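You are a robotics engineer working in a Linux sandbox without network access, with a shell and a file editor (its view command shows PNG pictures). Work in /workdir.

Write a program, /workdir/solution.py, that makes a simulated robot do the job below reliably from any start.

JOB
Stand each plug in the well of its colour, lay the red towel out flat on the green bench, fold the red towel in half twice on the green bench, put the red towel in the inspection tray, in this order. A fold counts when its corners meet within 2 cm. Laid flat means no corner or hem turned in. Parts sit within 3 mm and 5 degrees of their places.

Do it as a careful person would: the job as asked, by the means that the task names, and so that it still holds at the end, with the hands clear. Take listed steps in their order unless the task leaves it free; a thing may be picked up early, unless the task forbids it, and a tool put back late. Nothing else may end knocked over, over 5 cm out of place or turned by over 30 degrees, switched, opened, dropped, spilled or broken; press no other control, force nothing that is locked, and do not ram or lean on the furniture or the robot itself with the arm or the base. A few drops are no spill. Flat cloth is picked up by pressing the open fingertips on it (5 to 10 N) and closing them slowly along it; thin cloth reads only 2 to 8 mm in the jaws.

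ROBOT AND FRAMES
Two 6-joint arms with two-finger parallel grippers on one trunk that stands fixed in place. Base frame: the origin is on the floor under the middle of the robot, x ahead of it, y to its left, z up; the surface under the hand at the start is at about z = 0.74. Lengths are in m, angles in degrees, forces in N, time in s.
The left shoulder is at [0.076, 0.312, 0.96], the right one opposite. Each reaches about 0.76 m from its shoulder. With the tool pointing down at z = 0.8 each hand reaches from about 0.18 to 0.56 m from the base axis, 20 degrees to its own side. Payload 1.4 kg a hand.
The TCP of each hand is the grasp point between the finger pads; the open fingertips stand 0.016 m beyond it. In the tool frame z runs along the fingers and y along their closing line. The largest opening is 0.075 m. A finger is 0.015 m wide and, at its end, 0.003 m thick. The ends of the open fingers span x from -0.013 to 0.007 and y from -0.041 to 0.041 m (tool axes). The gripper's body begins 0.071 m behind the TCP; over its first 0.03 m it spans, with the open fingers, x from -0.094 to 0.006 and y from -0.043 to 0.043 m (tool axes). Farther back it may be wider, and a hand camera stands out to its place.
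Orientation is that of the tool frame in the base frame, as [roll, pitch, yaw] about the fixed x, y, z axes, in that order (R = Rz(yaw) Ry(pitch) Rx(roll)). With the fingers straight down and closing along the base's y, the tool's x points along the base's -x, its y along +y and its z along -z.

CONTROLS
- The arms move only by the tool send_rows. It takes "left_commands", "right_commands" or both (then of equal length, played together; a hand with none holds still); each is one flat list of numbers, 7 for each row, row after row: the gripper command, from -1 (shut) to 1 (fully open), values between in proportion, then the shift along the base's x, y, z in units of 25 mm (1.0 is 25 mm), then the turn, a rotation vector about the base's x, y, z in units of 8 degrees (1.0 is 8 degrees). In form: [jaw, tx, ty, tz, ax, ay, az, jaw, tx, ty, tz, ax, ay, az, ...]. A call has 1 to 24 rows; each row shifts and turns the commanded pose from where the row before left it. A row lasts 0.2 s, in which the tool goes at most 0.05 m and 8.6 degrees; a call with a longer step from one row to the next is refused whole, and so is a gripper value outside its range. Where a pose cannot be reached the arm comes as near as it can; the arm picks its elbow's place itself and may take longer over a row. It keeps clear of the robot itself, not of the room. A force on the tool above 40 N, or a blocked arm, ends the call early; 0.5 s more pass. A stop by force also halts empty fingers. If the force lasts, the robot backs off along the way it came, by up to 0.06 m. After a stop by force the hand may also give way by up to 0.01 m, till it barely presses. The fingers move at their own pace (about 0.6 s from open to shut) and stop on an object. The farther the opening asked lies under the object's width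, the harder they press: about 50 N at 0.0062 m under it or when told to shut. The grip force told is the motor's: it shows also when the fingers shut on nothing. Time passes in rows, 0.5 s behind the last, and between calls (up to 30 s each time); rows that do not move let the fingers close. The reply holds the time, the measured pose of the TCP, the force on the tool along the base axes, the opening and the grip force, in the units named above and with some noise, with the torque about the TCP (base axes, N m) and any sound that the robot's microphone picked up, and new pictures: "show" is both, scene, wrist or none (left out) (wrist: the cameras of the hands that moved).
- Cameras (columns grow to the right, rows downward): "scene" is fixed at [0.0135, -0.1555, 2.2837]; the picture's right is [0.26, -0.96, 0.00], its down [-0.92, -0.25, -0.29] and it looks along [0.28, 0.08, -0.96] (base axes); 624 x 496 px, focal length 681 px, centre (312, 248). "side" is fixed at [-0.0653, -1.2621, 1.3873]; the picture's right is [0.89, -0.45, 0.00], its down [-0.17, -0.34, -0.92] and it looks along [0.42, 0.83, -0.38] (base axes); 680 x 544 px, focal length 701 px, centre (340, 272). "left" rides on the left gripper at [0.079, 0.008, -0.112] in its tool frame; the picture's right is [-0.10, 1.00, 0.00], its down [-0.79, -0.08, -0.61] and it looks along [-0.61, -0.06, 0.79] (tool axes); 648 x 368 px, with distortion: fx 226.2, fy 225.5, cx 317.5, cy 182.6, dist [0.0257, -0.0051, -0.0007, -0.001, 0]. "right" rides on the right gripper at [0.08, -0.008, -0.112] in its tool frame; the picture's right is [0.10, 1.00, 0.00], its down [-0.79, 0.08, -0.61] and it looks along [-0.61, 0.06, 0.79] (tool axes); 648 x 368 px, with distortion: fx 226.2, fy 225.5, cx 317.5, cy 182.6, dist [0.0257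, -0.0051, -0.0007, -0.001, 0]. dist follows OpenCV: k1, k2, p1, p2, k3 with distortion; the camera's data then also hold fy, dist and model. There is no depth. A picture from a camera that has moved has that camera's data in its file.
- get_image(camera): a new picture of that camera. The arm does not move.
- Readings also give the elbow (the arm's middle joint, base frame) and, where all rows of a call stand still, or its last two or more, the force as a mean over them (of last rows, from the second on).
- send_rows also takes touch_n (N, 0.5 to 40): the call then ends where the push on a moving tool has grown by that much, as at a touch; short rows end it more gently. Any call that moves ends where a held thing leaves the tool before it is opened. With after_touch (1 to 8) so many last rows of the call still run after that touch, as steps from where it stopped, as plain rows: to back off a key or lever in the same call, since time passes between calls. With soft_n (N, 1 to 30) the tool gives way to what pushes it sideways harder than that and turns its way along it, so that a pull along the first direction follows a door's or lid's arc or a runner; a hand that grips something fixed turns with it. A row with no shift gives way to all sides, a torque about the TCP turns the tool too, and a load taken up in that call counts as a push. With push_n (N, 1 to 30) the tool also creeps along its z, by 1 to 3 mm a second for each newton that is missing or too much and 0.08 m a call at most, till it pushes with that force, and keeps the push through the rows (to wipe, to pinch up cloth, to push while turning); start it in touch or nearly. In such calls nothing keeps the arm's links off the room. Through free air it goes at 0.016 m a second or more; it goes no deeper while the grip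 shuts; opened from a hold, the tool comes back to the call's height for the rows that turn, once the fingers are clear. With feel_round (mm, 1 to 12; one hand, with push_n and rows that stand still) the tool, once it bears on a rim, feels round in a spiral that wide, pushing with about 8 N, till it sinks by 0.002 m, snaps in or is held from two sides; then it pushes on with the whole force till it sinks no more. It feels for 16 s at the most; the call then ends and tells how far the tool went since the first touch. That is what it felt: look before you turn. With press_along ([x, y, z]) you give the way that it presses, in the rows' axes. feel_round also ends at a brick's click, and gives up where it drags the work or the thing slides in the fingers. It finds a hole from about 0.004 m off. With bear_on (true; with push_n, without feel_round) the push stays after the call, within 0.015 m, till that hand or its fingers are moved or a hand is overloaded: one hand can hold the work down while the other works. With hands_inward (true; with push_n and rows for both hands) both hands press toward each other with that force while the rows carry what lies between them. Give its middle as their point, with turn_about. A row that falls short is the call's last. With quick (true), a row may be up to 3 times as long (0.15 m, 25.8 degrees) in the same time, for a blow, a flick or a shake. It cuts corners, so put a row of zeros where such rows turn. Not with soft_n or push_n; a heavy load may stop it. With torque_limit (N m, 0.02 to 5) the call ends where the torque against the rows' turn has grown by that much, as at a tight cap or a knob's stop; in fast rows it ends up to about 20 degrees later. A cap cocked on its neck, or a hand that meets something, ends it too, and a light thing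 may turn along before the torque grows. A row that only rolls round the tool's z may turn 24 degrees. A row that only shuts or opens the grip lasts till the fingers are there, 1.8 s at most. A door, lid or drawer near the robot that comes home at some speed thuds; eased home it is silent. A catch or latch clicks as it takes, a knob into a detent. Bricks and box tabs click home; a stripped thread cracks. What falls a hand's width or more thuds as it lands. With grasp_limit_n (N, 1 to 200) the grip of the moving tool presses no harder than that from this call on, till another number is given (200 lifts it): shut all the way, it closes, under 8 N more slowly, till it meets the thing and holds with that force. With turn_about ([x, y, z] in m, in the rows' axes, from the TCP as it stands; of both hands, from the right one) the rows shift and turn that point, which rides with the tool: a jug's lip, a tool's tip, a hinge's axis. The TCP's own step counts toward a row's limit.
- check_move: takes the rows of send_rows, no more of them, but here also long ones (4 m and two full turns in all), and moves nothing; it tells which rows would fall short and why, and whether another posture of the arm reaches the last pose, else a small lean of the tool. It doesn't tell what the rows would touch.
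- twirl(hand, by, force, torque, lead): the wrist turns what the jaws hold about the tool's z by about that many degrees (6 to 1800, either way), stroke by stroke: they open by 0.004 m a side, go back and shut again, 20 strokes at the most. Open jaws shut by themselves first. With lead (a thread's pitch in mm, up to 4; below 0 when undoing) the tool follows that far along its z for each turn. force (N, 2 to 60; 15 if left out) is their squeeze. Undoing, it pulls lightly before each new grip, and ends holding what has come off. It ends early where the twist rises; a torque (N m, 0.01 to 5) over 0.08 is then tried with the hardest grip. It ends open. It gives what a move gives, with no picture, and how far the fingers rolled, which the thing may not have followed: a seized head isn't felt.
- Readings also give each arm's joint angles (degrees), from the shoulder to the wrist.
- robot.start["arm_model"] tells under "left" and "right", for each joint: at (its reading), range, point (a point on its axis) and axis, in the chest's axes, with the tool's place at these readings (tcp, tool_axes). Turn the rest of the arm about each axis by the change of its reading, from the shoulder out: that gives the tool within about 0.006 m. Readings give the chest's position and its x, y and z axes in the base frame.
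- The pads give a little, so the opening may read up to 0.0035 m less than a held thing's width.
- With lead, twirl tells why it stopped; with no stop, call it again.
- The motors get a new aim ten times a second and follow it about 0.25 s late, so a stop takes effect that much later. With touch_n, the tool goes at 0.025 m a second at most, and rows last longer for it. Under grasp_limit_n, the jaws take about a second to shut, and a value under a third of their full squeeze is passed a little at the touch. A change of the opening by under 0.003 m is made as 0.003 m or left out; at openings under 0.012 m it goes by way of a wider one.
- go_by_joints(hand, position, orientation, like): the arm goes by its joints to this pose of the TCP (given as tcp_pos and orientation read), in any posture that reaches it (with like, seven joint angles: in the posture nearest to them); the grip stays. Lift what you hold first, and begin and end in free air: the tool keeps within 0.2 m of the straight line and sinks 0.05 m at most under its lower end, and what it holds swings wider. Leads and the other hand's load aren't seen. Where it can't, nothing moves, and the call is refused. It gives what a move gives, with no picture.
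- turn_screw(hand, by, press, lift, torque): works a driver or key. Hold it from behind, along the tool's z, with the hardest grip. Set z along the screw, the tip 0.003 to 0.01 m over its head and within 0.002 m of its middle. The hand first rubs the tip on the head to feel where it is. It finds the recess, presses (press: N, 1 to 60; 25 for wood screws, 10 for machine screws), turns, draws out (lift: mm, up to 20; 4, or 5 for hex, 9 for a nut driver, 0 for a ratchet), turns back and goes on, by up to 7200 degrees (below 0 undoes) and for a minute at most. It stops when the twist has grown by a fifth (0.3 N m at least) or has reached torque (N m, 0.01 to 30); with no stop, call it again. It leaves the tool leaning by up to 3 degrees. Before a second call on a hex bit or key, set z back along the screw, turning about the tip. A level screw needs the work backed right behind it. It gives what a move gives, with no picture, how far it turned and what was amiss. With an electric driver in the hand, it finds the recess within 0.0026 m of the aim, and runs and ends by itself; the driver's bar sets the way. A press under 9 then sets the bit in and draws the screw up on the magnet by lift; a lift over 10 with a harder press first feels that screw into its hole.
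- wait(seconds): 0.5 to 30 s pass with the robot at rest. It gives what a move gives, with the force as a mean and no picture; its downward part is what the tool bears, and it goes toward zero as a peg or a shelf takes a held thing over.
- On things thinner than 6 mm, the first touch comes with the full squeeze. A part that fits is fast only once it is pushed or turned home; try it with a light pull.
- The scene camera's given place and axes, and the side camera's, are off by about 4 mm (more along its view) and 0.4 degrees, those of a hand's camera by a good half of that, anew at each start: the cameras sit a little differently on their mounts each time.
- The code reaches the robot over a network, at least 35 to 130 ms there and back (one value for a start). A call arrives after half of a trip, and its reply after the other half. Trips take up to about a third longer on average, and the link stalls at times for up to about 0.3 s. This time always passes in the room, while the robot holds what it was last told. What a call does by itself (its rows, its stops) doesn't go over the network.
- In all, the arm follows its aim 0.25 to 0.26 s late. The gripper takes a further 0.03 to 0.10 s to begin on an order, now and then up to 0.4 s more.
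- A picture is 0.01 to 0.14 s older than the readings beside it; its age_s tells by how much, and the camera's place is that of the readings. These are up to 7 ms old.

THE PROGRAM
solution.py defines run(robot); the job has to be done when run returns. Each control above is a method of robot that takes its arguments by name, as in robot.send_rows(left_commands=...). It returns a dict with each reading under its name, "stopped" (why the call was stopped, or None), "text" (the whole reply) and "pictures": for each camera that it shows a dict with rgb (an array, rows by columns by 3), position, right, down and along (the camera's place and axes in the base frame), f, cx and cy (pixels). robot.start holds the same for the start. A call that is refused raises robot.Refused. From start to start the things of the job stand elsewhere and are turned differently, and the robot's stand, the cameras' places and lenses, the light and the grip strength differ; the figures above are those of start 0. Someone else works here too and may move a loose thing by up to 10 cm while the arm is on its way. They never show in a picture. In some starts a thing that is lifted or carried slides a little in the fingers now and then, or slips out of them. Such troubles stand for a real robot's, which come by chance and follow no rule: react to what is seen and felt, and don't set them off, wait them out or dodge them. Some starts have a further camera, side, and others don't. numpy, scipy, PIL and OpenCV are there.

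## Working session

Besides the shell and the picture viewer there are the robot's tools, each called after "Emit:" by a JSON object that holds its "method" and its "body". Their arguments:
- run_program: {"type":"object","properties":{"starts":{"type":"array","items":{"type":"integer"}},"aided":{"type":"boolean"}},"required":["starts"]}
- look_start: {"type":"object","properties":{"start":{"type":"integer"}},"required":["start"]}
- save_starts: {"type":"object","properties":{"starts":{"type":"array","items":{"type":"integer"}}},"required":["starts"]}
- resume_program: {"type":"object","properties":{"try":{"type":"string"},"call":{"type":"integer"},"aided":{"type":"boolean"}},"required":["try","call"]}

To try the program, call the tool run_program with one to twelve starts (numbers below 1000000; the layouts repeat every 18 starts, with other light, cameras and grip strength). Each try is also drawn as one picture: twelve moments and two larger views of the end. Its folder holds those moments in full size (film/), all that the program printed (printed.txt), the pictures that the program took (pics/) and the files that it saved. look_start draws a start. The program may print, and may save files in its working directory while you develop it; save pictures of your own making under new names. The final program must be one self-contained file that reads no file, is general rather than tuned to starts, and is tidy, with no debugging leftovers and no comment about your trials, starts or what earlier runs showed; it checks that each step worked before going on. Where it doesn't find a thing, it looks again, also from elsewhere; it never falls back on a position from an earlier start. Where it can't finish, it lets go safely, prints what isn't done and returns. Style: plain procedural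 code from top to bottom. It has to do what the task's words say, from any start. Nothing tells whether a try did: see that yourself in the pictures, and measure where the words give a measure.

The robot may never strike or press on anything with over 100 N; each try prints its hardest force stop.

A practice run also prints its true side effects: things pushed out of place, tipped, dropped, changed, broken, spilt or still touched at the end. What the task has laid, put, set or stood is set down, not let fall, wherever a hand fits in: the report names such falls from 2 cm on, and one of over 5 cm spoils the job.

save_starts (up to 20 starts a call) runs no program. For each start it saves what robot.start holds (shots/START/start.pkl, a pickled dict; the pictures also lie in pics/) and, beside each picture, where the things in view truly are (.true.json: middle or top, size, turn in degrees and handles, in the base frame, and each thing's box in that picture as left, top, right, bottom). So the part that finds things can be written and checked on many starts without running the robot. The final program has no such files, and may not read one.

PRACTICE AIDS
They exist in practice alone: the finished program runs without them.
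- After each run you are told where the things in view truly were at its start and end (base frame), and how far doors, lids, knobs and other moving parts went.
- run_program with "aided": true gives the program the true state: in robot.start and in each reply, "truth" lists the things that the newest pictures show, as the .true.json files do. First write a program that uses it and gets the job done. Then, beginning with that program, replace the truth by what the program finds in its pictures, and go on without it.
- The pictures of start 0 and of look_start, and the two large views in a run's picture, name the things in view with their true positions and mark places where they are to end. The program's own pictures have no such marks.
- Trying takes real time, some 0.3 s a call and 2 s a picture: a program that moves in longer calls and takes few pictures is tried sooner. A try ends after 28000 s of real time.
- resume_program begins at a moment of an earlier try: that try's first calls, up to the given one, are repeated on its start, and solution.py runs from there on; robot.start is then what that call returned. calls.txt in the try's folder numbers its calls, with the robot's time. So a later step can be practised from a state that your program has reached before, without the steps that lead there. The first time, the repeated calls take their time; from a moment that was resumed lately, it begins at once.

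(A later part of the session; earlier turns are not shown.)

```bash
cd /workdir; cat src/10_geometry.py src/20_arm.py src/40_motion.py
```

```text
# ---------------------------------------------------------------- geometry

def unit(v):
    v = np.asarray(v, float)
    return v / np.maximum(np.linalg.norm(v, axis=-1, keepdims=True), 1e-12)


def length(v):
    return np.linalg.norm(v, axis=-1)


def rotation(vector):
    return cv2.Rodrigues(np.asarray(vector, float))[0]


def rotation_vector(matrix):
    return cv2.Rodrigues(np.ascontiguousarray(matrix))[0].ravel()


def at_height(xy, z):
    xy = np.asarray(xy, float)[..., :2]
    return np.concatenate([xy, np.full(xy.shape[:-1] + (1,), z)], -1)


def heading(v):
    return np.arctan2(v[1], v[0])


def direction(angle):
    return np.array([np.cos(angle), np.sin(angle), 0.0])


def tool_axes(yaw, lean=0.0, toward=None):
    """Fingers down with the camera behind them as seen along yaw, then leant so that
    the fingers point toward a heading (by default toward yaw)."""
    toward = yaw if toward is None else toward
    return rotation(np.cross(direction(toward), EZ) * lean) @ rotation(EZ * yaw) @ np.diag([-1.0, 1.0, -1.0])


def project(view, points):
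    local = (np.asarray(points, float) - view.place) @ view.axes
    x, y = np.moveaxis(local[..., :2] / np.maximum(local[..., 2:], 1e-4), -1, 0)
    k1, k2, p1, p2, k3 = view.dist
    r2 = np.minimum(x * x + y * y, 4.0)
    gain = 1 + k1 * r2 + k2 * r2 ** 2 + k3 * r2 ** 3
    bent = [x * gain + 2 * p1 * x * y + p2 * (r2 + 2 * x * x), y * gain + p1 * (r2 + 2 * y * y) + 2 * p2 * x * y]
    return np.stack(bent, -1) * view.focal + view.centre


def rays(view, pixels):
    pixels = np.asarray(pixels, float)
    lens = np.array([[view.focal[0], 0, view.centre[0]], [0, view.focal[1], view.centre[1]], [0, 0, 1]])
    flat = cv2.undistortPoints(pixels.reshape(-1, 1, 2), lens, view.dist).reshape(pixels.shape)
    return unit(at_height(flat, 1.0) @ view.axes.T)


def on_plane(view, pixels, z=0.0):
    ray = rays(view, pixels)
    return view.place + ray * ((z - view.place[2]) / np.minimum(ray[..., 2:], -1e-3))


def in_picture(view, pixels, border=1):
    height, width = view.rgb.shape[:2]
    return np.all((pixels >= border) & (pixels <= np.array([width, height]) - 1 - border), -1)


def sample(image, pixels):
    """Values of an image between its pixels."""
    pixels = np.asarray(pixels, np.float32)
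    flat = pixels.reshape(-1, 2)
    flat = np.vstack([flat, np.zeros((-len(flat) % 256, 2), np.float32)]).reshape(-1, 256, 2)
    values = cv2.remap(image.astype(np.float32, copy=False), flat, None, cv2.INTER_LINEAR,
                       borderMode=cv2.BORDER_REPLICATE)
    return values.reshape((-1,) + image.shape[2:])[:pixels.size // 2].reshape(pixels.shape[:-1] + image.shape[2:])


def shape_mask(view, corners):
    """The pixels that a convex shape covers."""
    points = np.vstack([np.linspace(a, b, 12) for a, b in itertools.combinations(corners, 2)])
    points = points[unit(points - view.place) @ view.axes[:, 2] > 0.45]
    mask = np.zeros(view.light.shape, np.uint8)
    if len(points) > 2:
        cv2.fillConvexPoly(mask, cv2.convexHull(np.round(project(view, points)).astype(np.int32)), 1)
    return mask > 0


def nudged(view, change):
    """The view with its camera shifted by change[:3] and turned by change[3:]."""
    return Record(**{**vars(view), "place": view.place + change[:3], "axes": rotation(change[3:]) @ view.axes})


def map_points(z=0.0):
    x, y = (np.arange(-half, half, CELL) + CELL / 2 for half in MAP_HALF)
    return at_height(np.stack(np.meshgrid(x, y, indexing="ij"), -1), z)


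def map_place(cells):
    return (np.asarray(cells, float) + 0.5) * CELL - MAP_HALF


def map_value(chart, points):
    cells = (np.asarray(points, float)[..., :2] + MAP_HALF) / CELL - 0.5
    return sample(chart, cells[..., ::-1])


def top_view(view, image, z=0.0):
    """An image of this view, laid out on the map at height z; zero where the view ends."""
    pixels = project(view, map_points(z)).astype(np.float32)
    return cv2.remap(image.astype(np.float32), pixels, None, cv2.INTER_LINEAR)


def blobs(mask):
    """The connected parts of a mask, largest first."""
    count, labels, stats, _ = cv2.connectedComponentsWithStats(mask.astype(np.uint8))
    order = 1 + np.argsort(-stats[1:, cv2.CC_STAT_AREA])
    return [labels == i for i in order[:12]]


def disc(radius):
    return cv2.getStructuringElement(cv2.MORPH_ELLIPSE, (2 * radius + 1, 2 * radius + 1))


def grown(mask, radius):
    return cv2.dilate(mask.astype(np.uint8), disc(radius)) > 0


def shrunk(mask, radius):
    return cv2.erode(mask.astype(np.uint8), disc(radius)) > 0


def bounding_rectangle(points):
    """Middle, short and long side, and the heading of the short side."""
    middle, (a, b), angle = cv2.minAreaRect(np.asarray(points, np.float32)[:, :2] * 1000)
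    return np.array(middle) / 1000, min(a, b) / 1000, max(a, b) / 1000, np.radians(angle + (0 if a < b else 90))


# ---------------------------------------------------------------- the arm and its errors

def chain(hand, q):
    """TCP, tool axes, and the places of shoulder, elbow and the two wrist joints, in the base frame."""
    axes = rotation(EZ * q[0])
    shoulder = ARM_BASE[hand] + SHOULDER_OUT * axes[:, 0]
    along = lambda angle: np.sin(angle) * axes[:, 0] + np.cos(angle) * EZ
    elbow = shoulder + UPPER_ARM * along(q[1])
    wrist = elbow + FOREARM * along(q[1] + q[2] - FOREARM_BEND)
    cuff = wrist + WRIST * along(q[1] + q[2] + q[3])
    tool = axes @ rotation(EY * (q[1] + q[2] + q[3])) @ rotation(EX * q[4]) @ rotation(EZ * q[5])
    return cuff + tool @ TCP_FROM_WRIST, tool, np.array([shoulder, elbow, wrist, cuff])


def joints_for(hand, place, axes):
    """Joint angles for a pose in the base frame; the elbow's is far out of range if the pose is too far."""
    cuff = place - axes @ TCP_FROM_WRIST - ARM_BASE[hand]
    turn = heading(cuff)
    local = rotation(-EZ * turn) @ axes
    pitch = np.arctan2(local[0, 2], local[2, 2]) % (2 * np.pi)
    out = length(cuff[:2]) - SHOULDER_OUT - WRIST * np.sin(pitch)
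    up = cuff[2] - WRIST * np.cos(pitch)
    cosine = (out ** 2 + up ** 2 - UPPER_ARM ** 2 - FOREARM ** 2) / (2 * UPPER_ARM * FOREARM)
    bend = np.arccos(np.clip(cosine, -1, 1)) - 3 * max(cosine - 1, 0)
    lift = np.arctan2(out, up) - np.arctan2(FOREARM * np.sin(bend), UPPER_ARM + FOREARM * np.cos(bend))
    return np.array([turn, lift, bend + FOREARM_BEND, pitch - lift - bend - FOREARM_BEND,
                     -np.arcsin(np.clip(local[1, 2], -1, 1)), np.arctan2(local[1, 0], local[1, 1])])


def read_pose(reply, hand):
    roll, pitch, yaw = np.radians(reply[hand + "_orientation"])
    return np.array(reply[hand + "_tcp_pos"]), rotation(EZ * yaw) @ rotation(EY * pitch) @ rotation(EX * roll)


def read_joints(job, hand):
    return joints_for(hand, *read_pose(job.reply, hand))


def joint_errors(q, errors):
    """Offsets of the six joints, with the sag of the three that carry the arm."""
    hand_load = 0.2 * np.sin(q[1] + q[2] + q[3])
    elbow_load = 0.8 * np.sin(q[1] + q[2] - FOREARM_BEND) + hand_load
    loads = np.array([1.2 * np.sin(q[1]) + elbow_load, elbow_load, hand_load])
    return errors[:6] + np.r_[0, errors[6:9] * loads, 0, 0]


def true_pose(job, hand, q, errors=None):
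    """Where the tool really is on the bench when the motors read q."""
    errors = job.arms[hand].errors if errors is None else errors
    place, axes, _ = chain(hand, q + joint_errors(q, errors))
    tilt = rotation([*errors[18:20], 0.0])
    return (ARM_BASE[hand] + errors[9:12] + tilt @ (place - ARM_BASE[hand]) - job.origin) @ job.frame, job.frame.T @ tilt @ axes


def motor_joints(job, hand, place, axes):
    """What the motors must read for the tool to be really at this pose."""
    errors = job.arms[hand].errors
    tilt = rotation([*errors[18:20], 0.0])
    from_base = job.frame @ place + job.origin - errors[9:12] - ARM_BASE[hand]
    q = joints_for(hand, ARM_BASE[hand] + from_base @ tilt, tilt.T @ job.frame @ axes)
    return q - joint_errors(q - joint_errors(q, errors), errors)


def pose(job, hand):
    return true_pose(job, hand, read_joints(job, hand))


def slack(q):
    """Degrees left to the nearest end of a joint's range."""
    return np.degrees(np.minimum(q - JOINT_RANGE[:, 0], JOINT_RANGE[:, 1] - q).min())


def reach(job, hand, place, axes):
    return slack(motor_joints(job, hand, np.asarray(place, float), axes))


def arm_base(job, hand):
    return (ARM_BASE[hand] - job.origin) @ job.frame


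def camera_pose(job, hand, q, errors):
    """Place and axes of a hand's camera."""
    place, axes = true_pose(job, hand, q, errors)
    arm = job.arms[hand]
    return place + axes @ (arm.mount_place + errors[12:15]), axes @ rotation(errors[15:18]) @ arm.mount_axes


def new_arm(start, hand):
    """The errors of an arm: 6 joint offsets, 3 sags, the shift of its base, shift and turn of its camera, 2 base tilts."""
    place, axes = read_pose(start, hand)
    view = raw_view(start["pictures"][hand])
    usual_errors = np.r_[np.radians([0, 0.25, -0.1, 0, 0, 0, 0.33, 0.6, 0.5]), 0.002, 0, -0.0037, 0, 0, -0.002, 0, 0, 0, 0, -0.015]
    spread = np.r_[np.radians([0.7, 0.7, 0.7, 3.2, 2.0, 2.0, 0.3, 0.6, 0.5]), [0.006] * 3, [0.002] * 3, [0.005] * 3, 0.004, 0.006]
    # The readings are about right at the fingertips, so a joint's offset comes with a shift that offsets it.
    link = np.eye(len(spread))
    usual = np.radians([0, 25, 95, 55, 0, 0])
    for i in range(6):
        link[9:12, i] = (chain(hand, usual)[0] - chain(hand, usual + 1e-4 * np.eye(6)[i])[0]) / 1e-4
    return Record(errors=usual_errors, doubt=link @ np.diag(spread ** 2) @ link.T, opening=start[hand + "_grip_width"],
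                  least_width=-1.0, mount_place=axes.T @ (view.place - place), mount_axes=axes.T @ view.axes)


# ---------------------------------------------------------------- moving

def finger_corners(opening, side):
    """Corners of a hull round one finger, in the tool frame."""
    levels = ((TIP, -0.010, 0.003), (-0.064, -0.094, 0.027))
    return np.array([[x, side * (opening / 2 + y), z] for z, back, thick in levels
                     for x in (back, 0.006) for y in (0.0, thick)])


def arm_balls(job, hand, q, opening=FULL_OPEN):
    """Middles and radii of balls that cover the hand and the arm, in the bench frame."""
    place, axes, (shoulder, elbow, wrist, cuff) = chain(hand, q)
    half = opening / 2
    tool = np.array([[-0.002, side * (half + 0.002), 0.008, 0.009] for side in (-1, 1)]
                    + [[-0.018, side * (half + 0.006), -0.022, 0.022] for side in (-1, 1)]
                    + [[x, side * (half + 0.010), -0.056, 0.020] for side in (-1, 1) for x in (-0.008, -0.044, -0.078)]
                    + [[-0.044, 0, -0.085, 0.056], [-0.044, 0, -0.140, 0.036], [0.030, 0, -0.125, 0.020],
                       [0.085, 0, -0.117, 0.028]])
    motor = cuff + 0.055 * unit(np.cross(cuff - wrist, np.cross(EZ, direction(q[0]))))
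    links = [motor, cuff, (cuff + wrist) / 2, *np.linspace(wrist, elbow, 6), *np.linspace(elbow, shoulder, 5)[1:]]
    middles = np.vstack([place + tool[:, :3] @ axes.T, links])
    return (middles - job.origin) @ job.frame, np.r_[tool[:, 3], 0.04, 0.045, 0.06, [0.045] * 5, 0.06, [0.045] * 4]


def arm_mask(job, view, hand):
    """The pixels of a view that an arm may cover."""
    mask = np.zeros(view.light.shape, np.uint8)
    for middle, radius in zip(*arm_balls(job, hand, read_joints(job, hand), job.reply[hand + "_grip_width"])):
        depth = (middle - view.place) @ view.axes[:, 2]
        if depth > 0.4 * length(middle - view.place):
            size = view.focal[0] * (1.15 * radius + 0.015) * length(middle - view.place) / depth ** 2
            cv2.circle(mask, tuple(np.round(project(view, middle)).astype(int).tolist()), int(size), 1, -1)
    return mask > 0


def stand_mask(job, view):
    """The pixels of a view that the slab under the arms covers."""
    return shape_mask(view, (np.array(list(itertools.product(*np.transpose(SLAB)))) - job.origin) @ job.frame)


def box_distance(points, low, high):
    return length(np.maximum(np.maximum(low - points, points - high), 0))


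def leaflet_distance(job, points):
    if job.leaflet is None:
        return np.ones(np.shape(points)[:-1])
    local = (points - job.leaflet.foot) @ job.leaflet.axes
    return box_distance(local, [0, -job.leaflet.half, -0.2], [0.3, job.leaflet.half, 0.315])


def fixed_distance(job, points):
    """Distance of points from the robot's own stand and from the leaflet."""
    in_base = points @ job.frame.T + job.origin
    return np.min([box_distance(in_base, *SLAB), box_distance(in_base, *POST), leaflet_distance(job, points)], 0)


def arm_gap(balls, others):
    return (length(balls[0][:, None] - others[0]) - balls[1][:, None] - others[1]).min()


def room(job, hand, q, opening=FULL_OPEN, other=None):
    """Least gap between this arm and the stand, the leaflet and the other arm."""
    middles, radii = arm_balls(job, hand, q, opening)
    gap = (fixed_distance(job, middles) - radii)[:-2].min()
    return gap if other is None else min(gap, arm_gap((middles, radii), other))


def other_hand(hand):
    return HANDS[1 - HANDS.index(hand)]


def is_holding(job, hand):
    return job.arms[hand].least_width > 0


def other_balls(job, hand):
    return arm_balls(job, other_hand(hand), read_joints(job, other_hand(hand)))


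def send(job, rows, **options):
    """Play rows (by hand) in calls of 24 at most, until one is stopped."""
    count = len(next(iter(rows.values())))
    show = options.pop("show", None)
    for first in range(0, count, 24):
        commands = {hand + "_commands": np.ravel(steps[first:first + 24]).tolist() for hand, steps in rows.items()}
        last = {"show": show} if show and first + 24 >= count else {}
        job.reply = job.robot.send_rows(**commands, **options, **last)
        for hand in HANDS:
            if job.reply[hand + "_grip_width"] < job.arms[hand].least_width:
                job.arms[hand].least_width = -1.0
                raise Slipped(hand)
        if job.reply["stopped"]:
            return False
    return True


def jaw(job, hand):
    return float(np.clip(2 * job.arms[hand].opening / FULL_OPEN - 1, -1, 1))


def follow(job, paths, speed=0.15, rest=0, **options):
    """Lead hands through poses of the motors (base frame) in straight lines, in step with each other."""
    rows = {hand: [] for hand in paths}
    here = {hand: read_pose(job.reply, hand) for hand in paths}
    for goals in zip(*paths.values()):
        goals = dict(zip(paths, goals))
        steps = {hand: np.r_[(goals[hand][0] - here[hand][0]) / 0.025,
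                             np.degrees(rotation_vector(goals[hand][1] @ here[hand][1].T)) / 8] for hand in paths}
        count = max(1, *(int(np.ceil(max(length(step[:3]) / (8 * speed), length(step[3:]) / min(1.0, 8 * speed))))
                         for step in steps.values()))
        for hand in paths:
            rows[hand] += [[jaw(job, hand), *steps[hand] / count]] * count
        here = goals
    for hand in paths:
        rows[hand] += [[jaw(job, hand), 0, 0, 0, 0, 0, 0]] * rest
    return send(job, rows, **options)


def move(job, paths, **options):
    """Lead hands through true poses (bench frame) in straight lines."""
    return follow(job, {hand: [chain(hand, motor_joints(job, hand, np.asarray(place, float), axes))[:2]
                               for place, axes in path] for hand, path in paths.items()}, **options)


def shift(job, hand, by, **options):
    place, axes = read_pose(job.reply, hand)
    return follow(job, {hand: [(place + job.frame @ by, axes)]}, **options)


def set_jaws(job, hands, opening, rows=1, **options):
    """Open or shut the jaws of one hand or of several, over so many rows."""
    steps = {}
    for hand in [hands] if isinstance(hands, str) else hands:
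        before = 2 * job.reply[hand + "_grip_width"] / FULL_OPEN - 1
        job.arms[hand].opening, job.arms[hand].least_width = opening, -1.0
        steps[hand] = [[value, 0, 0, 0, 0, 0, 0] for value in np.linspace(min(before, 1), jaw(job, hand), rows + 1)[1:]]
    return send(job, steps, **options)


def joint_path(job, hand, goal, height):
    """Joint angles from here to the goal with the fingertips at least so high, clear of everything; or None."""
    here, other = read_joints(job, hand), other_balls(job, hand)
    opening = job.reply[hand + "_grip_width"]

    def raised(q, by):
        place, axes, _ = chain(hand, q)
        return joints_for(hand, place + by * EZ, axes)

    def tip_height(q):
        return chain(hand, q)[0][2] - TIP - job.origin[2]

    wanted = min(0.015, room(job, hand, here, opening, other) - 0.003, room(job, hand, goal, opening, other) - 0.003)
    lowest = min(height, tip_height(here), tip_height(goal)) - 0.01
    folded = lambda q: np.r_[q[0], FOLDED[1:5], q[5]]
    for stops in ([], [raised((here + goal) / 2, 0.05)], [raised(here, 0.06), raised(goal, 0.06)],
                  [raised(here, 0.14), raised(goal, 0.14)], [folded((here + goal) / 2)], [folded(here), folded(goal)]):
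        stops = [here, *stops, goal]
        path = []
        for a, b in zip(stops, stops[1:]):
            turn = np.degrees(max(np.abs(b - a).max(), length(rotation_vector(chain(hand, b)[1] @ chain(hand, a)[1].T))))
            path += list(np.linspace(a, b, 2 + int(max(turn / 7.5, length(chain(hand, b)[0] - chain(hand, a)[0]) / 0.036)))[1:])
        if all(slack(q) > min(0, slack(here)) and tip_height(q) > lowest and room(job, hand, q, opening, other) > wanted
               for q in path):
            return path
    return None


def swing(job, hand, goal, height=0.10, **options):
    """Go through free air to these joint angles."""
    path = joint_path(job, hand, goal, height)
    tight = path is None or min(arm_gap(arm_balls(job, hand, q), other_balls(job, hand)) for q in path) < 0.05
    if tight and not is_holding(job, other_hand(hand)):
        park(job, other_hand(hand), away=True)
        path = joint_path(job, hand, goal, height)
    if path is None:
        raise Trouble("the %s arm has no clear way" % hand)
    return follow(job, {hand: [chain(hand, q)[:2] for q in path]}, **{"speed": 0.22, **options})


def travel(job, hand, place, axes, height=0.10, **options):
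    """Go to a pose by way of free air: up, across and down."""
    here, held = pose(job, hand)
    if here[2] - TIP < height - 0.01:
        move(job, {hand: [(at_height(here, height + TIP), held)]})
    if place[2] - TIP >= height - 0.01:
        return swing(job, hand, motor_joints(job, hand, place, axes), height, **options)
    swing(job, hand, motor_joints(job, hand, at_height(place, height + TIP), axes), height)
    return move(job, {hand: [(place, axes)]}, **options)


FOLDED = np.radians([0, -28, 118, 82, 0, 0])


def covered_share(job, hand, q, points):
    """The share of these points that the arm would hide from the scene camera."""
    middles, radii = arm_balls(job, hand, q)
    sights = unit(points - job.scene.place)
    off = length(np.cross(sights[:, None], middles - job.scene.place))
    return np.mean(np.any(off < 1.15 * radii + 0.02, 1))


def park(job, hand, keep_in_view=None, away=False):
    """Fold the arm out of the way of the other one, or out of the scene camera's sight of some points."""
    here = read_joints(job, hand)
    if keep_in_view is not None and covered_share(job, hand, here, keep_in_view) == 0:
        return
    outward = 1 if hand == "left" else -1
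    choices = [np.r_[np.radians(turn) * outward, FOLDED[1:]] for turn in ([75] if away else range(-60, 136, 15))]
    cost = lambda q: abs(q[0] - here[0]) + (0 if away else 300 * covered_share(job, hand, q, keep_in_view))
    place, axes = pose(job, hand)
    if place[2] < 0.10:
        move(job, {hand: [(at_height(place, 0.11), axes)]})
    for q in sorted(choices, key=cost):
        path = joint_path(job, hand, q, 0.10)
        if path is not None:
            follow(job, {hand: [chain(hand, step)[:2] for step in path]}, speed=0.22)
            return
```

```bash
cd /workdir; cat src/30_views.py; cat dev/towel_exp.py dev/t5_body.py dev/t7_body.py dev/all_body.py dev/go.sh dev/devtools.py dev/t30.py
```

```text
# ---------------------------------------------------------------- pictures and the fixed things in them

def raw_view(picture):
    rgb = np.asarray(picture["rgb"], np.float32)
    return Record(rgb=rgb, place=np.array(picture["position"], float),
                  axes=np.stack([picture["right"], picture["down"], picture["along"]], 1).astype(float),
                  focal=np.array([picture["f"], picture.get("fy", picture["f"])]),
                  centre=np.array([picture["cx"], picture["cy"]]),
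                  dist=np.array(picture.get("dist", np.zeros(5)), float))


def add_colours(view):
    """Take the colour cast out by the greys in the picture, and add maps of the colours that matter."""
    some = view.rgb[::4, ::4].reshape(-1, 3)
    some = some[(some.min(1) > 25) & (some.max(1) < 245)]
    shares = some / some.mean(1, keepdims=True)
    cast = np.ones(3)
    for width in (0.14, 0.09, 0.06):
        grey = length(shares - cast) < width
        cast = np.median(shares[grey], 0) if grey.sum() > 50 else cast
    view.rgb = (view.rgb / cast).astype(np.float32)
    view.soft = cv2.GaussianBlur(view.rgb, (0, 0), 0.7)
    red, green, blue = np.moveaxis(view.soft, -1, 0)
    view.light = (red + green + blue) / 3
    total = 3 * view.light + 30
    view.bench = np.clip(np.minimum(green - red, 1.6 * (green - blue)) / total / 0.09, -0.3, 1.2)
    view.wood = np.clip(np.minimum(red - blue, 1.6 * (green - blue)) / total / 0.13, -0.3, 1.2)
    view.red = (red - green - np.abs(green - blue)) / total / 0.25
    view.shades = handle_shades(view)
    return view


def rectangle_edges(half, count):
    """Points on the sides of a rectangle about the origin, and the way inward at each."""
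    points, inward = [], []
    for axis, sign in itertools.product((0, 1), (-1, 1)):
        n = max(4, int(count * half[1 - axis] / half.sum() / 2))
        side = np.zeros((n, 3))
        side[:, axis] = sign * half[axis]
        side[:, 1 - axis] = np.linspace(-0.94, 0.94, n) * half[1 - axis]
        points.append(side)
        inward.append(np.tile(-sign * np.eye(3)[axis], (n, 1)))
    return np.vstack(points), np.vstack(inward)


def bench_edges():
    points, inward = rectangle_edges(BENCH_HALF, 260)
    return Record(points=points - BENCH_BEVEL * EZ, inward=inward, colour="bench")


def in_rack(rack, points):
    """From the frame of the wooden rack of wells (its middle and heading) to the bench frame."""
    return np.asarray(points, float) @ rotation(EZ * rack[2]).T + [rack[0], rack[1], 0.0]


def well_place(rack, colour):
    return in_rack(rack, WELLS_MIDDLE + (2.5 - COLOURS.index(colour)) * WELL_PITCH * EY)


def tray_height(job, points, margin=0.0):
    """How high the tray stands at these places, with its rim and its rack made wider by a margin."""
    local = ((at_height(points, 0.0) - at_height(job.rack, 0.0)) @ rotation(EZ * job.rack[2]))[..., :2]
    from_floor = np.abs(local - [TRAY_AHEAD, 0]).max(-1)
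    high = (from_floor < TRAY_HALF + 0.008 + margin) | np.all(np.abs(local) < RACK_HALF + 0.008 + margin, -1)
    return np.where(from_floor < TRAY_HALF - margin, TRAY_FLOOR, high * RACK_TOP)


def rack_edges(rack):
    points, inward = rectangle_edges(RACK_HALF, 90)
    return Record(points=in_rack(rack, points + RACK_TOP * EZ), inward=inward @ rotation(EZ * rack[2]).T, colour="wood")


def well_edges(rack, colours):
    ring = np.array([direction(angle) for angle in np.arange(16) * np.pi / 8])
    points = [well_place(rack, c) + ring * (FOOT_RADIUS[c] + 0.0003) + (RACK_TOP - 0.0015) * EZ for c in colours]
    return Record(points=np.reshape(points, (-1, 3)), inward=np.tile(ring, (len(colours), 1)), colour="well")


def edge_pixels(view, edges):
    """Which of the edge points are in view, their pixels, and the way inward in the picture."""
    pixels = project(view, edges.points)
    seen = in_picture(view, pixels, 3) & (unit(edges.points - view.place) @ view.axes[:, 2] > 0.45)
    along = project(view, edges.points + 0.001 * np.cross(edges.inward, EZ)) - pixels
    across = unit(along[:, ::-1] * [-1, 1])
    across *= np.sign(np.sum(across * (project(view, edges.points + 0.001 * edges.inward) - pixels), 1))[:, None]
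    return np.flatnonzero(seen), pixels[seen], across[seen]


def find_edges(view, edges, span):
    """Search across each edge, span pixels either way. Returns the indices, pixels and normals of the finds."""
    index, pixels, across = edge_pixels(view, edges)
    if len(index) == 0:
        return index, pixels, across
    steps = np.arange(-span - 2, span + 2.1, 0.5)
    lines = pixels[:, None] + steps[None, :, None] * across[:, None]
    if edges.colour == "well":
        light = sample(view.light, lines)
        rise = (light[:, 8:] - light[:, :-8]) / (light[:, 8:] + 10) * (sample(view.wood, lines)[:, 8:] > 0.5) * 1.5
    else:
        colour = sample(getattr(view, edges.colour), lines)
        rise = colour[:, 8:] - np.maximum(colour[:, :-8], 0)
    usable = in_picture(view, lines) & (sample(view.hidden, lines) < 0.5)
    rise = rise * (usable[:, 8:] & usable[:, :-8])
    best = np.argmax(rise - 0.1 * np.abs(steps[4:-4]) / max(span, 4), 1)
    rows = np.arange(len(best))
    found = rise[rows, best] > 0.4
    near = best[:, None] + np.arange(9)
    slope = length(np.gradient(sample(view.soft, lines), axis=1))[rows[:, None], near]
    weight = np.maximum(slope - 0.5 * slope.max(1, keepdims=True), 0) + 1e-9
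    offset = (weight * steps[near]).sum(1) / weight.sum(1)
    return index[found], (pixels + offset[:, None] * across)[found], across[found]


def fit_edges(view_of, edges_of, doubt, spans, start=None):
    """Fit parameters (expected to be zero within the covariance doubt) so that model edges meet those in a picture.
    Returns them, their new covariance, and how many points agree."""
    values = np.zeros(len(doubt)) if start is None else start
    whiten = np.linalg.cholesky(np.linalg.inv(doubt)).T
    for span in spans:
        finds = [find_edges(view_of(values), edges, span) if span < 6 or edges.colour != "well" else None
                 for edges in edges_of(values)]
        scale = max(0.6, span / 7)

        def misses(trial):
            view = view_of(trial)
            return np.concatenate([np.sum((project(view, edges.points[find[0]]) - find[1]) * find[2], 1)
                                   for edges, find in zip(edges_of(trial), finds) if find is not None])

        for _ in range(5):
            miss = misses(values)
            slopes = np.stack([(misses(values + 1e-5 * step) - miss) / 1e-5 for step in np.eye(len(values))], 1)
            weight = 1 / (1 + (miss / scale) ** 2) / (2 * scale)
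            system = np.vstack([slopes * weight[:, None], whiten])
            values = values - np.linalg.lstsq(system, np.r_[miss * weight, whiten @ values], rcond=None)[0]
    return values, np.linalg.inv(system.T @ system), int(np.sum(np.abs(misses(values)) < 1.0))


def find_bench(job):
    """Set the bench frame from the scene camera, and correct that camera by the bench's known shape."""
    view = add_colours(raw_view(job.robot.get_image(camera="scene")["pictures"]["scene"]))
    view.hidden = np.zeros_like(view.light)
    parts = blobs(grown(shrunk(view.bench > 0.5, 1), 1))
    if not parts:
        return False
    green = sum(part for part in parts if part.sum() > 0.02 * parts[0].sum()) > 0
    middle, short, long, yaw = bounding_rectangle(on_plane(view, np.argwhere(green)[:, ::-1], BENCH_Z))
    if max(abs(short - 2 * BENCH_HALF[0]), abs(long - 2 * BENCH_HALF[1])) > 0.08:
        return False
    yaw += np.pi * (direction(yaw)[:2] @ middle < 0)

    def from_bench(change):
        origin, frame = at_height(middle + change[:2], BENCH_Z), rotation(EZ * (yaw + change[2]))
        moved = nudged(view, change[3:])
        moved.place, moved.axes = (moved.place - origin) @ frame, frame.T @ moved.axes
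        return moved

    doubt = np.diag(np.array([0.03, 0.03, 0.05, 0.004, 0.004, 0.012, 0.006, 0.006, 0.006]) ** 2)
    change, _, agreeing = fit_edges(from_bench, lambda _: [bench_edges()], doubt, (16, 8, 4, 2.5))
    job.origin, job.frame = at_height(middle + change[:2], BENCH_Z), rotation(EZ * (yaw + change[2]))
    job.scene = from_bench(change)
    return agreeing > 90


def scene_view(job, reply=None):
    picture = (reply or job.robot.get_image(camera="scene"))["pictures"]["scene"]
    view = add_colours(raw_view(picture))
    view.place, view.axes = job.scene.place, job.scene.axes
    view.hidden = (arm_mask(job, view, "left") | arm_mask(job, view, "right") | stand_mask(job, view)).astype(np.float32)
    dev_view(job, "scene", view, picture)  #DEV
    return view


def rack_likeness(view, rack):
    """How well the view shows wood on the rack, neither wood nor bench in the tray, and bench round the two."""
    def mean(image, points):
        pixels = project(view, in_rack(rack, points))
        seen = sample(view.hidden, pixels) < 0.5
        return np.sum(np.clip(sample(image, pixels), 0, 1) * seen) / max(seen.sum(), 1)

    grid = np.stack(np.meshgrid(*[np.linspace(-0.9, 0.9, 12)] * 2), -1).reshape(-1, 2)
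    ring = rectangle_edges(np.array([0.19, 0.145]), 60)[0] + (TRAY_AHEAD - RACK_HALF[0]) * EX
    return (mean(view.wood, at_height(grid * RACK_HALF, RACK_TOP)) + mean(view.bench, ring)
            - mean(np.maximum(view.wood, view.bench), at_height(grid * TRAY_HALF + [TRAY_AHEAD, 0], TRAY_FLOOR)))


def find_rack(view):
    """Middle and heading of the wooden rack of wells, which lies across the near end of the tray; or None.
    A part of it may be hidden."""
    wood = top_view(view, view.wood, RACK_TOP) > 0.55
    wood &= np.all(np.abs(map_points()[..., :2]) < BENCH_HALF, -1)
    guesses = []
    for part in blobs(shrunk(grown(wood, 2), 2))[:4]:
        middle, *sides, yaw = bounding_rectangle(map_place(np.argwhere(part)))
        for quarter, flush in itertools.product(range(4), itertools.product((-1, 0, 1), repeat=2)):
            spare, turn = RACK_HALF - np.roll(sides, quarter) / 2, yaw + quarter * np.pi / 2
            if spare.min() > -0.012 and part.sum() * CELL ** 2 > 0.004:
                guesses.append(np.r_[middle + rotation(EZ * turn)[:2, :2] @ (flush * spare), turn])
    if not guesses:
        return None
    guess = max(guesses, key=lambda rack: rack_likeness(view, rack))
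    change, _, agreeing = fit_edges(lambda _: view, lambda change: [rack_edges(guess + change)],
                                    np.diag([0.01, 0.01, 0.08]) ** 2, (5, 3, 2))
    return guess + change if agreeing > 28 and rack_likeness(view, guess + change) > 0.65 else None
def look(job,tag,wrist=False):
    view=look_at_bench(job); C=towel_truth(job,tag); side_shot(job); view.mask=job.towel_map
    if wrist:
        mid=at_height(map_place(np.argwhere(job.towel_map).mean(0)),0.0)
        h=min(HANDS,key=lambda h:length(arm_base(job,h)-mid)); out=heading(mid-arm_base(job,h))
        P=eased(job,h,*upright(job,h,mid+0.2*EZ-0.03*direction(out),out))
        if P: travel(job,h,*P,rest=1); hand_view(job,h)
    job.towel_map=job.towel_map&False
    return C,view
def resume(robot):
    spec=[l.split() for l in open('/workdir/dev/resume.txt') if l.split() and l.split()[0].endswith('start%d'%start_number())][-1]
    return restore(Spy(robot),'/workdir/runs/%s/state_%s.pkl'%(spec[0],spec[1])),spec[2:]
def nearest(C,p):
    d=length((C-p)[:,:2]); return int(np.argmin(d)),round(float(d.min()),3)
def spread_loop(job,count,fresh,forced=()):
    for k in range(count):
        C,view=look(job,'look%d'%k); checkpoint(job,'s%d'%k); towel=towel_in(view); H=hems(towel)
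        if true_thing(job,'red towel')['lies_open']>0.975: return
        note('area',towel.area,'hems',[(round(float(h.cost),1),round(float(length(h.ends[0].tip-h.ends[1].tip)),3),[(nearest(C,e.tip),round(np.degrees(e.angle))) for e in h.ends]) for h in H[:3]])
        H=[h for h in H if len(forced)<=k or sorted(nearest(C,e.tip)[0] for e in h.ends)==sorted(map(int,forced[k]))]
        plans=[(h,plan_hem(job,towel,h)) for h in H[:4] if (h.cost<6 or len(forced)>k) and not fresh]; plans=[p for p in plans if p[1]]
        try:
            if plans:
                h,p=min(plans,key=lambda e:2*e[0].cost+0.3*e[1].cost); note('BY HEM',h.cost,p.cost,[(x.point,round(np.degrees(x.yaw)),round(np.degrees(np.arccos(-x.axes[2,2])))) for x in p.holds])
                take_and_lay(job,p)
            else:
                p=plan_drag(job,towel); note('DRAG',p.hand,p.point); lay_by_ends(job,p)
        except (Slipped,Trouble) as e:
            note('SLIPPED',repr(e))
        let_go(job)
        fresh=False
    look(job,'end'); checkpoint(job,'end')
def run(robot):
    job,args=resume(robot)
    spread_loop(job,int(args[0]) if args else 4,not args,args[1:])
def report(job,tag,wrist=True):
    C,view=look(job,tag,wrist); T=towel_in(view); s,g=shape_of(T)
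    note('SHAPE',tag,round(T.area/TOWEL_SIDE**2,3),s*1000,g*1000,'meet',np.array([c.meeting[:2] for c in four_corners(T)]).ravel(),'pair gaps',np.array([length(a-b) for a,b in itertools.combinations(C,2)])*1000)
    checkpoint(job,tag); return T
def fold1(job,T):
    K=four_corners(T); sides={k:-3*float(unit(K[k].meeting-K[k-1].meeting)[0]) for k in range(4)}
    p=plan_fold(job,K,sides); note('FOLD',p.cost,[(h.hand,h.point,round(np.degrees(h.yaw))) for h in p.holds]); fold(job,p); let_go(job)
def edge_of(K,k):
    a,b=K[k].meeting,K[(k+1)%4].meeting
    return Record(tip=(a+b)/2,inward=unit(np.cross(EZ,b-a)))
def fold2_one(job,T,way,over=0.0,hand=None):
    K=four_corners(T); k=max(range(4),key=lambda k:edge_of(K,k).inward[1]*way); e,t=edge_of(K,k),edge_of(K,(k+2)%4)
    around=surroundings(job); spot=Record(point=e.tip+0.010*e.inward,closing=heading(e.inward),opening=0.036,cost=0,corner=e)
    holds=sorted((h for hd in ([hand] if hand else HANDS) for h in pinch_holds(job,around,hd,[spot])),key=lambda h:h.cost)
    goal=t.tip+0.016*t.inward
    for h in holds:
        if tip_paths(job,{h.hand:fold_keys(job,h,h.point,goal,h.yaw)},{h.hand:(ground_place(h.point,h.axes),h.axes)}): break
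    note('FOLD2',h.hand,h.point,np.degrees(h.yaw),goal)
    if take_corner(job,h):
        keys=fold_keys(job,h,tip(job,h.hand),goal,h.yaw)
        if over: keys[2:4]=[upright(job,h.hand,at_height(goal-d*t.inward,z),h.yaw) for d,z in ((0,0.09),(over,0.06),(over,0.035),(0,0.025))]
        for key in keys: lead(job,{h.hand:[key]},speed=0.08); side_shot(job)
        towel_truth(job,'over')
    let_go(job)
def run(robot):
    job,args=resume(robot)
    T=report(job,'begin',False)
    for a in args:
        if a=='f1': fold1(job,T); T=report(job,'f1')
        if a.startswith('one'): _,way,over=a.split(','); fold2_one(job,T,int(way),float(over)); T=report(job,'f2')
def run(robot):
    job=new_job(Spy(robot))
    survey(job)
    for h in HANDS: calibrate(job,h)
    checkpoint(job,'cal')
    try: seat_plugs(job)
    except Trouble as e: print('TROUBLE',e)
    look_at_bench(job)
    checkpoint(job,'plugs')
    spread_loop(job,3,True)
#!/bin/bash
# go.sh body.py RUN STATE [CALL] [args]: build an experiment that resumes from that state
cd /workdir; body=$1; run=$2; st=$3; call=$4; shift 4
[ "$call" == "-" ] && call=$(python3 -c "
import re;print([l.split('call')[1].split()[0] for l in open('runs/$run/notes.txt') if 'CHECKPOINT $st ' in l][-1])")
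echo "$run $st $@" >> dev/resume.txt; echo $((call+1)) > dev/call${run##*start}.txt
cat dev/towel_exp.py dev/$body > dev/exp_now.py; dev/build.sh exp_now.py; echo resume $run call $call


import pickle, os, sys, time
DEV = Record(n=0, notes=None, truth=None, truth0=None, calls=0, t0=time.time())
def note(*a):
    if DEV.notes is None:
        DEV.notes = open('notes.txt', 'w') if os.path.exists('calls.txt') or '/runs/' in os.getcwd() else sys.stdout
    with np.printoptions(precision=3, suppress=True, linewidth=200):
        print('[%d]' % DEV.calls, *[round(float(x), 4) if isinstance(x, (float, np.floating)) else x for x in a], file=DEV.notes, flush=True)
def dev_view(job, name, view, picture):
    if '/runs/' not in os.getcwd(): return
    DEV.n += 1
    os.makedirs('v', exist_ok=True)
    d = {k: v for k, v in vars(view).items() if k not in ('rgb', 'soft', 'light', 'bench', 'wood', 'red', 'hidden', 'shades')}
    d['png'] = cv2.imencode('.png', np.asarray(picture['rgb'])[..., ::-1])[1]
    d['hid'] = cv2.imencode('.png', (view.hidden > 0.5).astype(np.uint8))[1]; d.pop('gripper', None); d.update(rack=job.rack, leaflet=job.leaflet and vars(job.leaflet), truth0=DEV.truth0)
    d.update(truth=DEV.truth, origin=job.origin, frame=job.frame, calls=DEV.calls, name=name)
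    pickle.dump(d, open('v/%03d_%s.pkl' % (DEV.n, name), 'wb'))
    view.tag = DEV.n
class Spy:
    def __init__(s, robot):
        s._r = robot; s.start = robot.start; s.Refused = robot.Refused; DEV.truth = DEV.truth0 = robot.start.get('truth')
    def __getattr__(s, name):
        f = getattr(s._r, name)
        def g(**kw):
            DEV.calls += 1
            r = f(**kw)
            if r.get('pictures'): DEV.truth = r.get('truth')
            if r.get('stopped') and 'touch' not in r['stopped']: note('STOP', r['stopped'][:110])
            for k in r:
                if 'sound' in k or 'heard' in k: note('SOUND', k, r[k])
            return r
        return g
def true_thing(job, name):
    found = [t for t in DEV.truth or [] if t['name'] == name]
    return found[-1] if found else None
def true_frame(truth, frame):
    b = [t for t in truth if t['name'] == 'green bench' and 'top' in t][0]
    yaw = heading(frame[:, 0]); y = np.radians(b['yaw']); y += np.round((yaw - y) / (np.pi / 2)) * np.pi / 2
    return np.array(b['top']), rotation(EZ * y)
def to_bench(job, p):
    o, f = true_frame(DEV.truth0, job.frame) if DEV.truth0 else (job.origin, job.frame)
    return (np.asarray(p, float) - o) @ f
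def checkpoint(job, name):
    note('CHECKPOINT', name, 'call', DEV.calls, 'clock', job.reply.get('clock'))
    pickle.dump(({k: v for k, v in vars(job).items() if k not in ('robot', 'reply')}, DEV.calls), open('state_%s.pkl' % name, 'wb'))
def restore(robot, path):
    d, DEV.calls = pickle.load(open(path, 'rb'))
    job = Record(robot=robot, **d)
    job.reply = robot.wait(seconds=0.5); DEV.calls = int(open('/workdir/dev/call%d.txt' % start_number()).read())
    for h in HANDS:
        if job.reply[h + '_grip_width'] > 0.015: job.arms[h].opening = job.reply[h + '_grip_width']; job.arms[h].least_width = -1.0
    return job
def state(job, h, tag='', *more):
    r = job.reply; note(tag, h, pose(job, h)[0], 'F', r[h + '_force'], 'w', r[h + '_grip_width'], r[h + '_grip_force'], (r['stopped'] or '')[:16], *more)
def true_plug(job, colour):
    t = true_thing(job, colour + ' setting plug')
    return t and (to_bench(job, t['centre']), t['tilt'])
def check_plug(job, colour, fit, foot=None):
    t = true_plug(job, colour)
    note('  plug', colour, fit and round(float(fit.score), 2), fit and t and (fit.foot + 0.028 * fit.up - t[0]) * 1000, t, fit and np.degrees(np.arccos(fit.up[2])), '' if foot is None else (fit.foot - foot) * 1000)
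def check_held(job, hand, colour, view, grip, fit):
    t = true_plug(job, colour)
    note('  held', colour, 'w', job.reply[hand + '_grip_width'], round(float(fit.score), 2), t and ((view.tool[0] + view.tool[1] @ grip + 0.028 * EZ - t[0]) * 1000, (fit.foot + 0.028 * EZ - t[0]) * 1000, t[1]), 'drift', drift(job, hand, view) * 1000)
def towel_truth(job, tag=''):
    t = true_thing(job, 'red towel')
    if not t: return None
    C = to_bench(job, t['own_corners'])
    note('TOWEL', tag, C.ravel(), 'open', t['lies_open'], 'top', round(t['top_z'] - 0.74, 3), 'sides', length(C - np.roll(C, 1, 0)))
    return C
def side_shot(job):
    try: job.robot.get_image(camera='side')
    except Exception: pass
def start_number():
    import re
    return int(re.findall(r'start(\d+)', os.getcwd())[-1])
from lib import *
def fake_job(st):
    d=pickle.load(open(f'../shots/{st}/start.pkl','rb'))
    job=new_job(Record(start=d)); job.robot=FakeRobot(d['pictures']); find_bench(job); v=scene_view(job); job.leaflet=find_leaflet(v) if st!=15 else None; job.rack=np.array([-0.261,-0.29,0])
    job.towel_map=blobs(top_view(v,v.red,0.02)>0.5)[0]&False
    job.plugs={c:Record(foot=well_place(job.rack,c)+WELL_FLOOR*EZ,up=EZ) for c in COLOURS}
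    return job
if __name__=='__main__':
 for st in (0,6,14,17,4,15):
  job=fake_job(st); print('layout',st,[arm_base(job,h)[:2] for h in HANDS])
  for holder in HANDS:
    c=other_hand(holder)
    for x,y in ((-0.15,0.05),(-0.15,0.15),(-0.05,0.05),(-0.05,0.15),(-0.25,0.1)):
        top=np.array([x,y,0.61]); P=eased(job,holder,*upright(job,holder,top,heading(top-arm_base(job,holder))))
        if P is None: print('  ',holder,x,y,'no hold'); continue
        hb=arm_balls(job,holder,motor_joints(job,holder,*P),0.01); ok=[]
        for yaw in range(-180,180,15):
            R=tool_axes(np.radians(yaw),np.radians(85)); good=99
            for back,z in ((0.14,0.20),(0.14,0.30),(-0.03,0.15),(-0.03,0.36),(0.06,0.15)):
                q=motor_joints(job,c,np.array([x,y,z])-back*R[:,2],R); b=arm_balls(job,c,q)
                good=min(good,slack(q),1000*room(job,c,q,other=hb),1000*((b[0][:,2]-b[1]).min()))
            if good>3: ok.append((yaw,round(good)))
        print('  ',holder,x,y,'lean',round(np.degrees(np.arccos(-P[1][2,2]))),ok)
```

```bash
cd /workdir; cat dev/lib.py | head -30; cat dev/build.sh; grep -n "def pose_cost" -A28 src/*.py | cut -c1-190; grep -n "def surroundings" -A22 src/*.py | cut -c1-190; python3 -c "
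import json
d=json.load(open('shots/0/pics/000_scene.true.json')) if False else None
" ; ls shots/0 shots/0/pics
```

```text
import glob, os
_src=''.join(open(f).read() for f in sorted(glob.glob('/workdir/src/*.py')))+open('/workdir/dev/devtools.py').read()
open('/workdir/dev/_all.py','w').write(_src)
from _all import *
import _all, json
np.set_printoptions(suppress=True,linewidth=200,precision=3)
def load_view(path):
    d=pickle.load(open(path,'rb')); v=Record(**d); v.raw=cv2.imdecode(v.png,1); v.rgb=v.raw[...,::-1].astype(np.float32); add_colours(v); v.hidden=cv2.imdecode(v.hid,0).astype(np.float32) if 'hid' in d else np.zeros_like(v.light); v.job=Record(rack=d.get('rack'),leaflet=d.get('leaflet') and Record(**d['leaflet']),frame=v.frame,origin=v.origin); return v
def sheet(ims,cols,path='/workdir/dev/a.png',scale=1):
    h=max(i.shape[0] for i in ims); w=max(i.shape[1] for i in ims); rows=-(-len(ims)//cols)
    out=np.zeros((rows*h,cols*w,3),np.uint8)
    for k,i in enumerate(ims):
        i=np.clip(i,0,255).astype(np.uint8); i=i if i.ndim==3 else cv2.cvtColor(i,cv2.COLOR_GRAY2BGR)
        out[k//cols*h:k//cols*h+i.shape[0],k%cols*w:k%cols*w+i.shape[1]]=i
    cv2.imwrite(path,out if scale==1 else cv2.resize(out,None,fx=scale,fy=scale,interpolation=cv2.INTER_AREA if scale<1 else cv2.INTER_CUBIC))
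def dots(im,uv,col=(255,0,255),r=1):
    for u in np.reshape(uv,(-1,2)):
        if np.all(np.abs(u)<5000): cv2.circle(im,(int(round(u[0])),int(round(u[1]))),r,col,-1)
class FakeRobot:
    def __init__(s,pics): s.pics=pics
    def get_image(s,camera): return {'pictures':s.pics}
#!/bin/bash
# usage: build.sh [experiment.py]   (dev build)   |   build.sh final
cd /workdir
if [ "$1" == "final" ]; then
  cat src/*.py | grep -v '#DEV$' > solution.py
elif [ -n "$1" ]; then
  cat $(ls src/*.py | grep -v 90_) dev/devtools.py dev/$1 > solution.py
else
  cat src/*.py dev/devtools.py > solution.py
fi
python3 -m py_compile solution.py && wc -l solution.py
src/60_plugs.py:38:def pose_cost(job, around, hand, place, axes):
src/60_plugs.py-39-    """How awkward it is to come straight down to this pose; infinite if it cannot be done."""
src/60_plugs.py-40-    low, high = (motor_joints(job, hand, place + rise * EZ, axes) for rise in (0.0, CARRY_RISE))
src/60_plugs.py-41-    spare = min(slack(low), slack(high))
src/60_plugs.py-42-    if spare < 2:
src/60_plugs.py-43-        return np.inf
src/60_plugs.py-44-    gap = min(room(job, hand, low, PLUG_OPENING), room(job, hand, high, PLUG_OPENING))
src/60_plugs.py-45-    points = place + around.points @ axes.T
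src/60_plugs.py-46-    if gap < 0.004 or np.min(points[:, 2] - map_value(around.hard, points)) < 0.001:
src/60_plugs.py-47-        return np.inf
src/60_plugs.py-48-    brushed = np.maximum(map_value(around.soft, points) - points[:, 2], 0)
src/60_plugs.py-49-    return (3 * ramp(spare, 15, 2) + 3 * ramp(gap, 0.03, 0.004) + 12 * np.sqrt(brushed.sum())
src/60_plugs.py-50-            + abs(low[4]) + 0.3 * abs(low[5]))
src/60_plugs.py-51-
src/60_plugs.py-52-
src/60_plugs.py-53-def grip_place(colour, foot, up, axes):
src/60_plugs.py-54-    """Where the TCP goes to hold a plug by its handle: a little way onto the pads, with the fingertips off the ground."""
src/60_plugs.py-55-    place = foot + GRIP_HEIGHT * up - 0.002 * unit(np.cross(axes[:, 1], up)) * np.sign(axes[:, 2] @ up - 1e-6)
src/60_plugs.py-56-    lowest = min(place[2] + axes[2] @ [x, 0, TIP] for x in (-0.010, 0.006))
src/60_plugs.py-57-    return place + max(foot[2] - FOOT_RADIUS[colour] * length(up[:2]) + 0.003 - lowest, 0) * EZ
src/60_plugs.py-58-
src/60_plugs.py-59-
src/60_plugs.py-60-def ways_to_hold(job, around, colour, foot, up, choices, yaws=range(0, 360, 15)):
src/60_plugs.py-61-    """For each choice of hand and of lean from the plug's axis, the best way to hold a plug in this pose."""
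src/60_plugs.py-62-    tilt, holds = rotation(unit(np.cross(EZ, up)) * np.arccos(min(up[2], 1))), {}
src/60_plugs.py-63-    for (hand, lean), yaw in itertools.product(choices, yaws):
src/60_plugs.py-64-        axes = tilt @ tool_axes(heading(up) + np.radians(yaw), np.radians(lean))
src/60_plugs.py-65-        if abs(axes[2, 1]) < 0.2 and axes[2, 2] < 0:
src/60_plugs.py-66-            cost = pose_cost(job, around, hand, grip_place(colour, foot, up, axes), axes) + (np.arccos(min(-axes[2, 2], 1)) / 0.5) ** 2
src/60_plugs.py:31:def surroundings(job, without=None):
src/60_plugs.py-32-    """Height charts of what the gripper must not touch, and of what it had better not."""
src/60_plugs.py-33-    towel = np.minimum(2.5 * CELL * ndimage.distance_transform_edt(job.towel_map) + 0.015, 0.07) * job.towel_map
src/60_plugs.py-34-    return Record(hard=height_chart(job, 0.003, without), points=gripper_points(PLUG_OPENING),
src/60_plugs.py-35-                  soft=np.maximum(height_chart(job, 0.012, without), towel).astype(np.float32))
src/60_plugs.py-36-
src/60_plugs.py-37-
src/60_plugs.py-38-def pose_cost(job, around, hand, place, axes):
src/60_plugs.py-39-    """How awkward it is to come straight down to this pose; infinite if it cannot be done."""
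src/60_plugs.py-40-    low, high = (motor_joints(job, hand, place + rise * EZ, axes) for rise in (0.0, CARRY_RISE))
src/60_plugs.py-41-    spare = min(slack(low), slack(high))
src/60_plugs.py-42-    if spare < 2:
src/60_plugs.py-43-        return np.inf
src/60_plugs.py-44-    gap = min(room(job, hand, low, PLUG_OPENING), room(job, hand, high, PLUG_OPENING))
src/60_plugs.py-45-    points = place + around.points @ axes.T
src/60_plugs.py-46-    if gap < 0.004 or np.min(points[:, 2] - map_value(around.hard, points)) < 0.001:
src/60_plugs.py-47-        return np.inf
src/60_plugs.py-48-    brushed = np.maximum(map_value(around.soft, points) - points[:, 2], 0)
src/60_plugs.py-49-    return (3 * ramp(spare, 15, 2) + 3 * ramp(gap, 0.03, 0.004) + 12 * np.sqrt(brushed.sum())
src/60_plugs.py-50-            + abs(low[4]) + 0.3 * abs(low[5]))
src/60_plugs.py-51-
src/60_plugs.py-52-
src/60_plugs.py-53-def grip_place(colour, foot, up, axes):
shots/0:
pics
start.pkl

shots/0/pics:
000_left.json
000_left.png
000_left.true.json
000_right.json
000_right.png
000_right.true.json
000_scene.json
000_scene.png
000_scene.true.json
000_side.json
000_side.png
000_side.true.json
```

```bash
cd /workdir; ls runs | tail -5; ls runs/023_start14 | head -20; tail -25 runs/023_start14/printed.txt | cut -c1-400; python3 - <<'E'
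import pickle,glob
d=pickle.load(open(sorted(glob.glob('/workdir/runs/023_start14/v/*scene.pkl'))[-1],'rb'))
for t in d['truth']:
    if 'towel' in t['name'] or 'tray' in t['name']: print(t)
E
```

```text
022_start5
022_start6
022_start7
022_start8
023_start14
calls.txt
film
film.png
notes.txt
pics
printed.txt
solution.py
state_begin.pkl
state_f1.pkl
state_f2.pkl
v
{'name': 'red towel', 'centre': [0.27, 0.317, 0.747], 'corners': [[0.178, 0.367, 0.735], [0.207, 0.216, 0.745], [0.366, 0.244, 0.752], [0.33, 0.413, 0.741]], 'top_z': 0.774, 'own_corners': [[0.283, 0.371, 0.743], [0.223, 0.377, 0.744], [0.178, 0.367, 0.735], [0.252, 0.34, 0.766]], 'lies_open': 0.23}
{'name': 'inspection tray', 'top': [0.447, -0.12, 0.744], 'size': [0.236, 0.238], 'yaw': -90.0}
{'name': 'inspection tray', 'centre': [0.408, -0.12, 0.752], 'size': [0.25, 0.33, 0.024], 'yaw': -90.0, 'tilt': 0, 'foot_top_z': [0.74, 0.764]}
```

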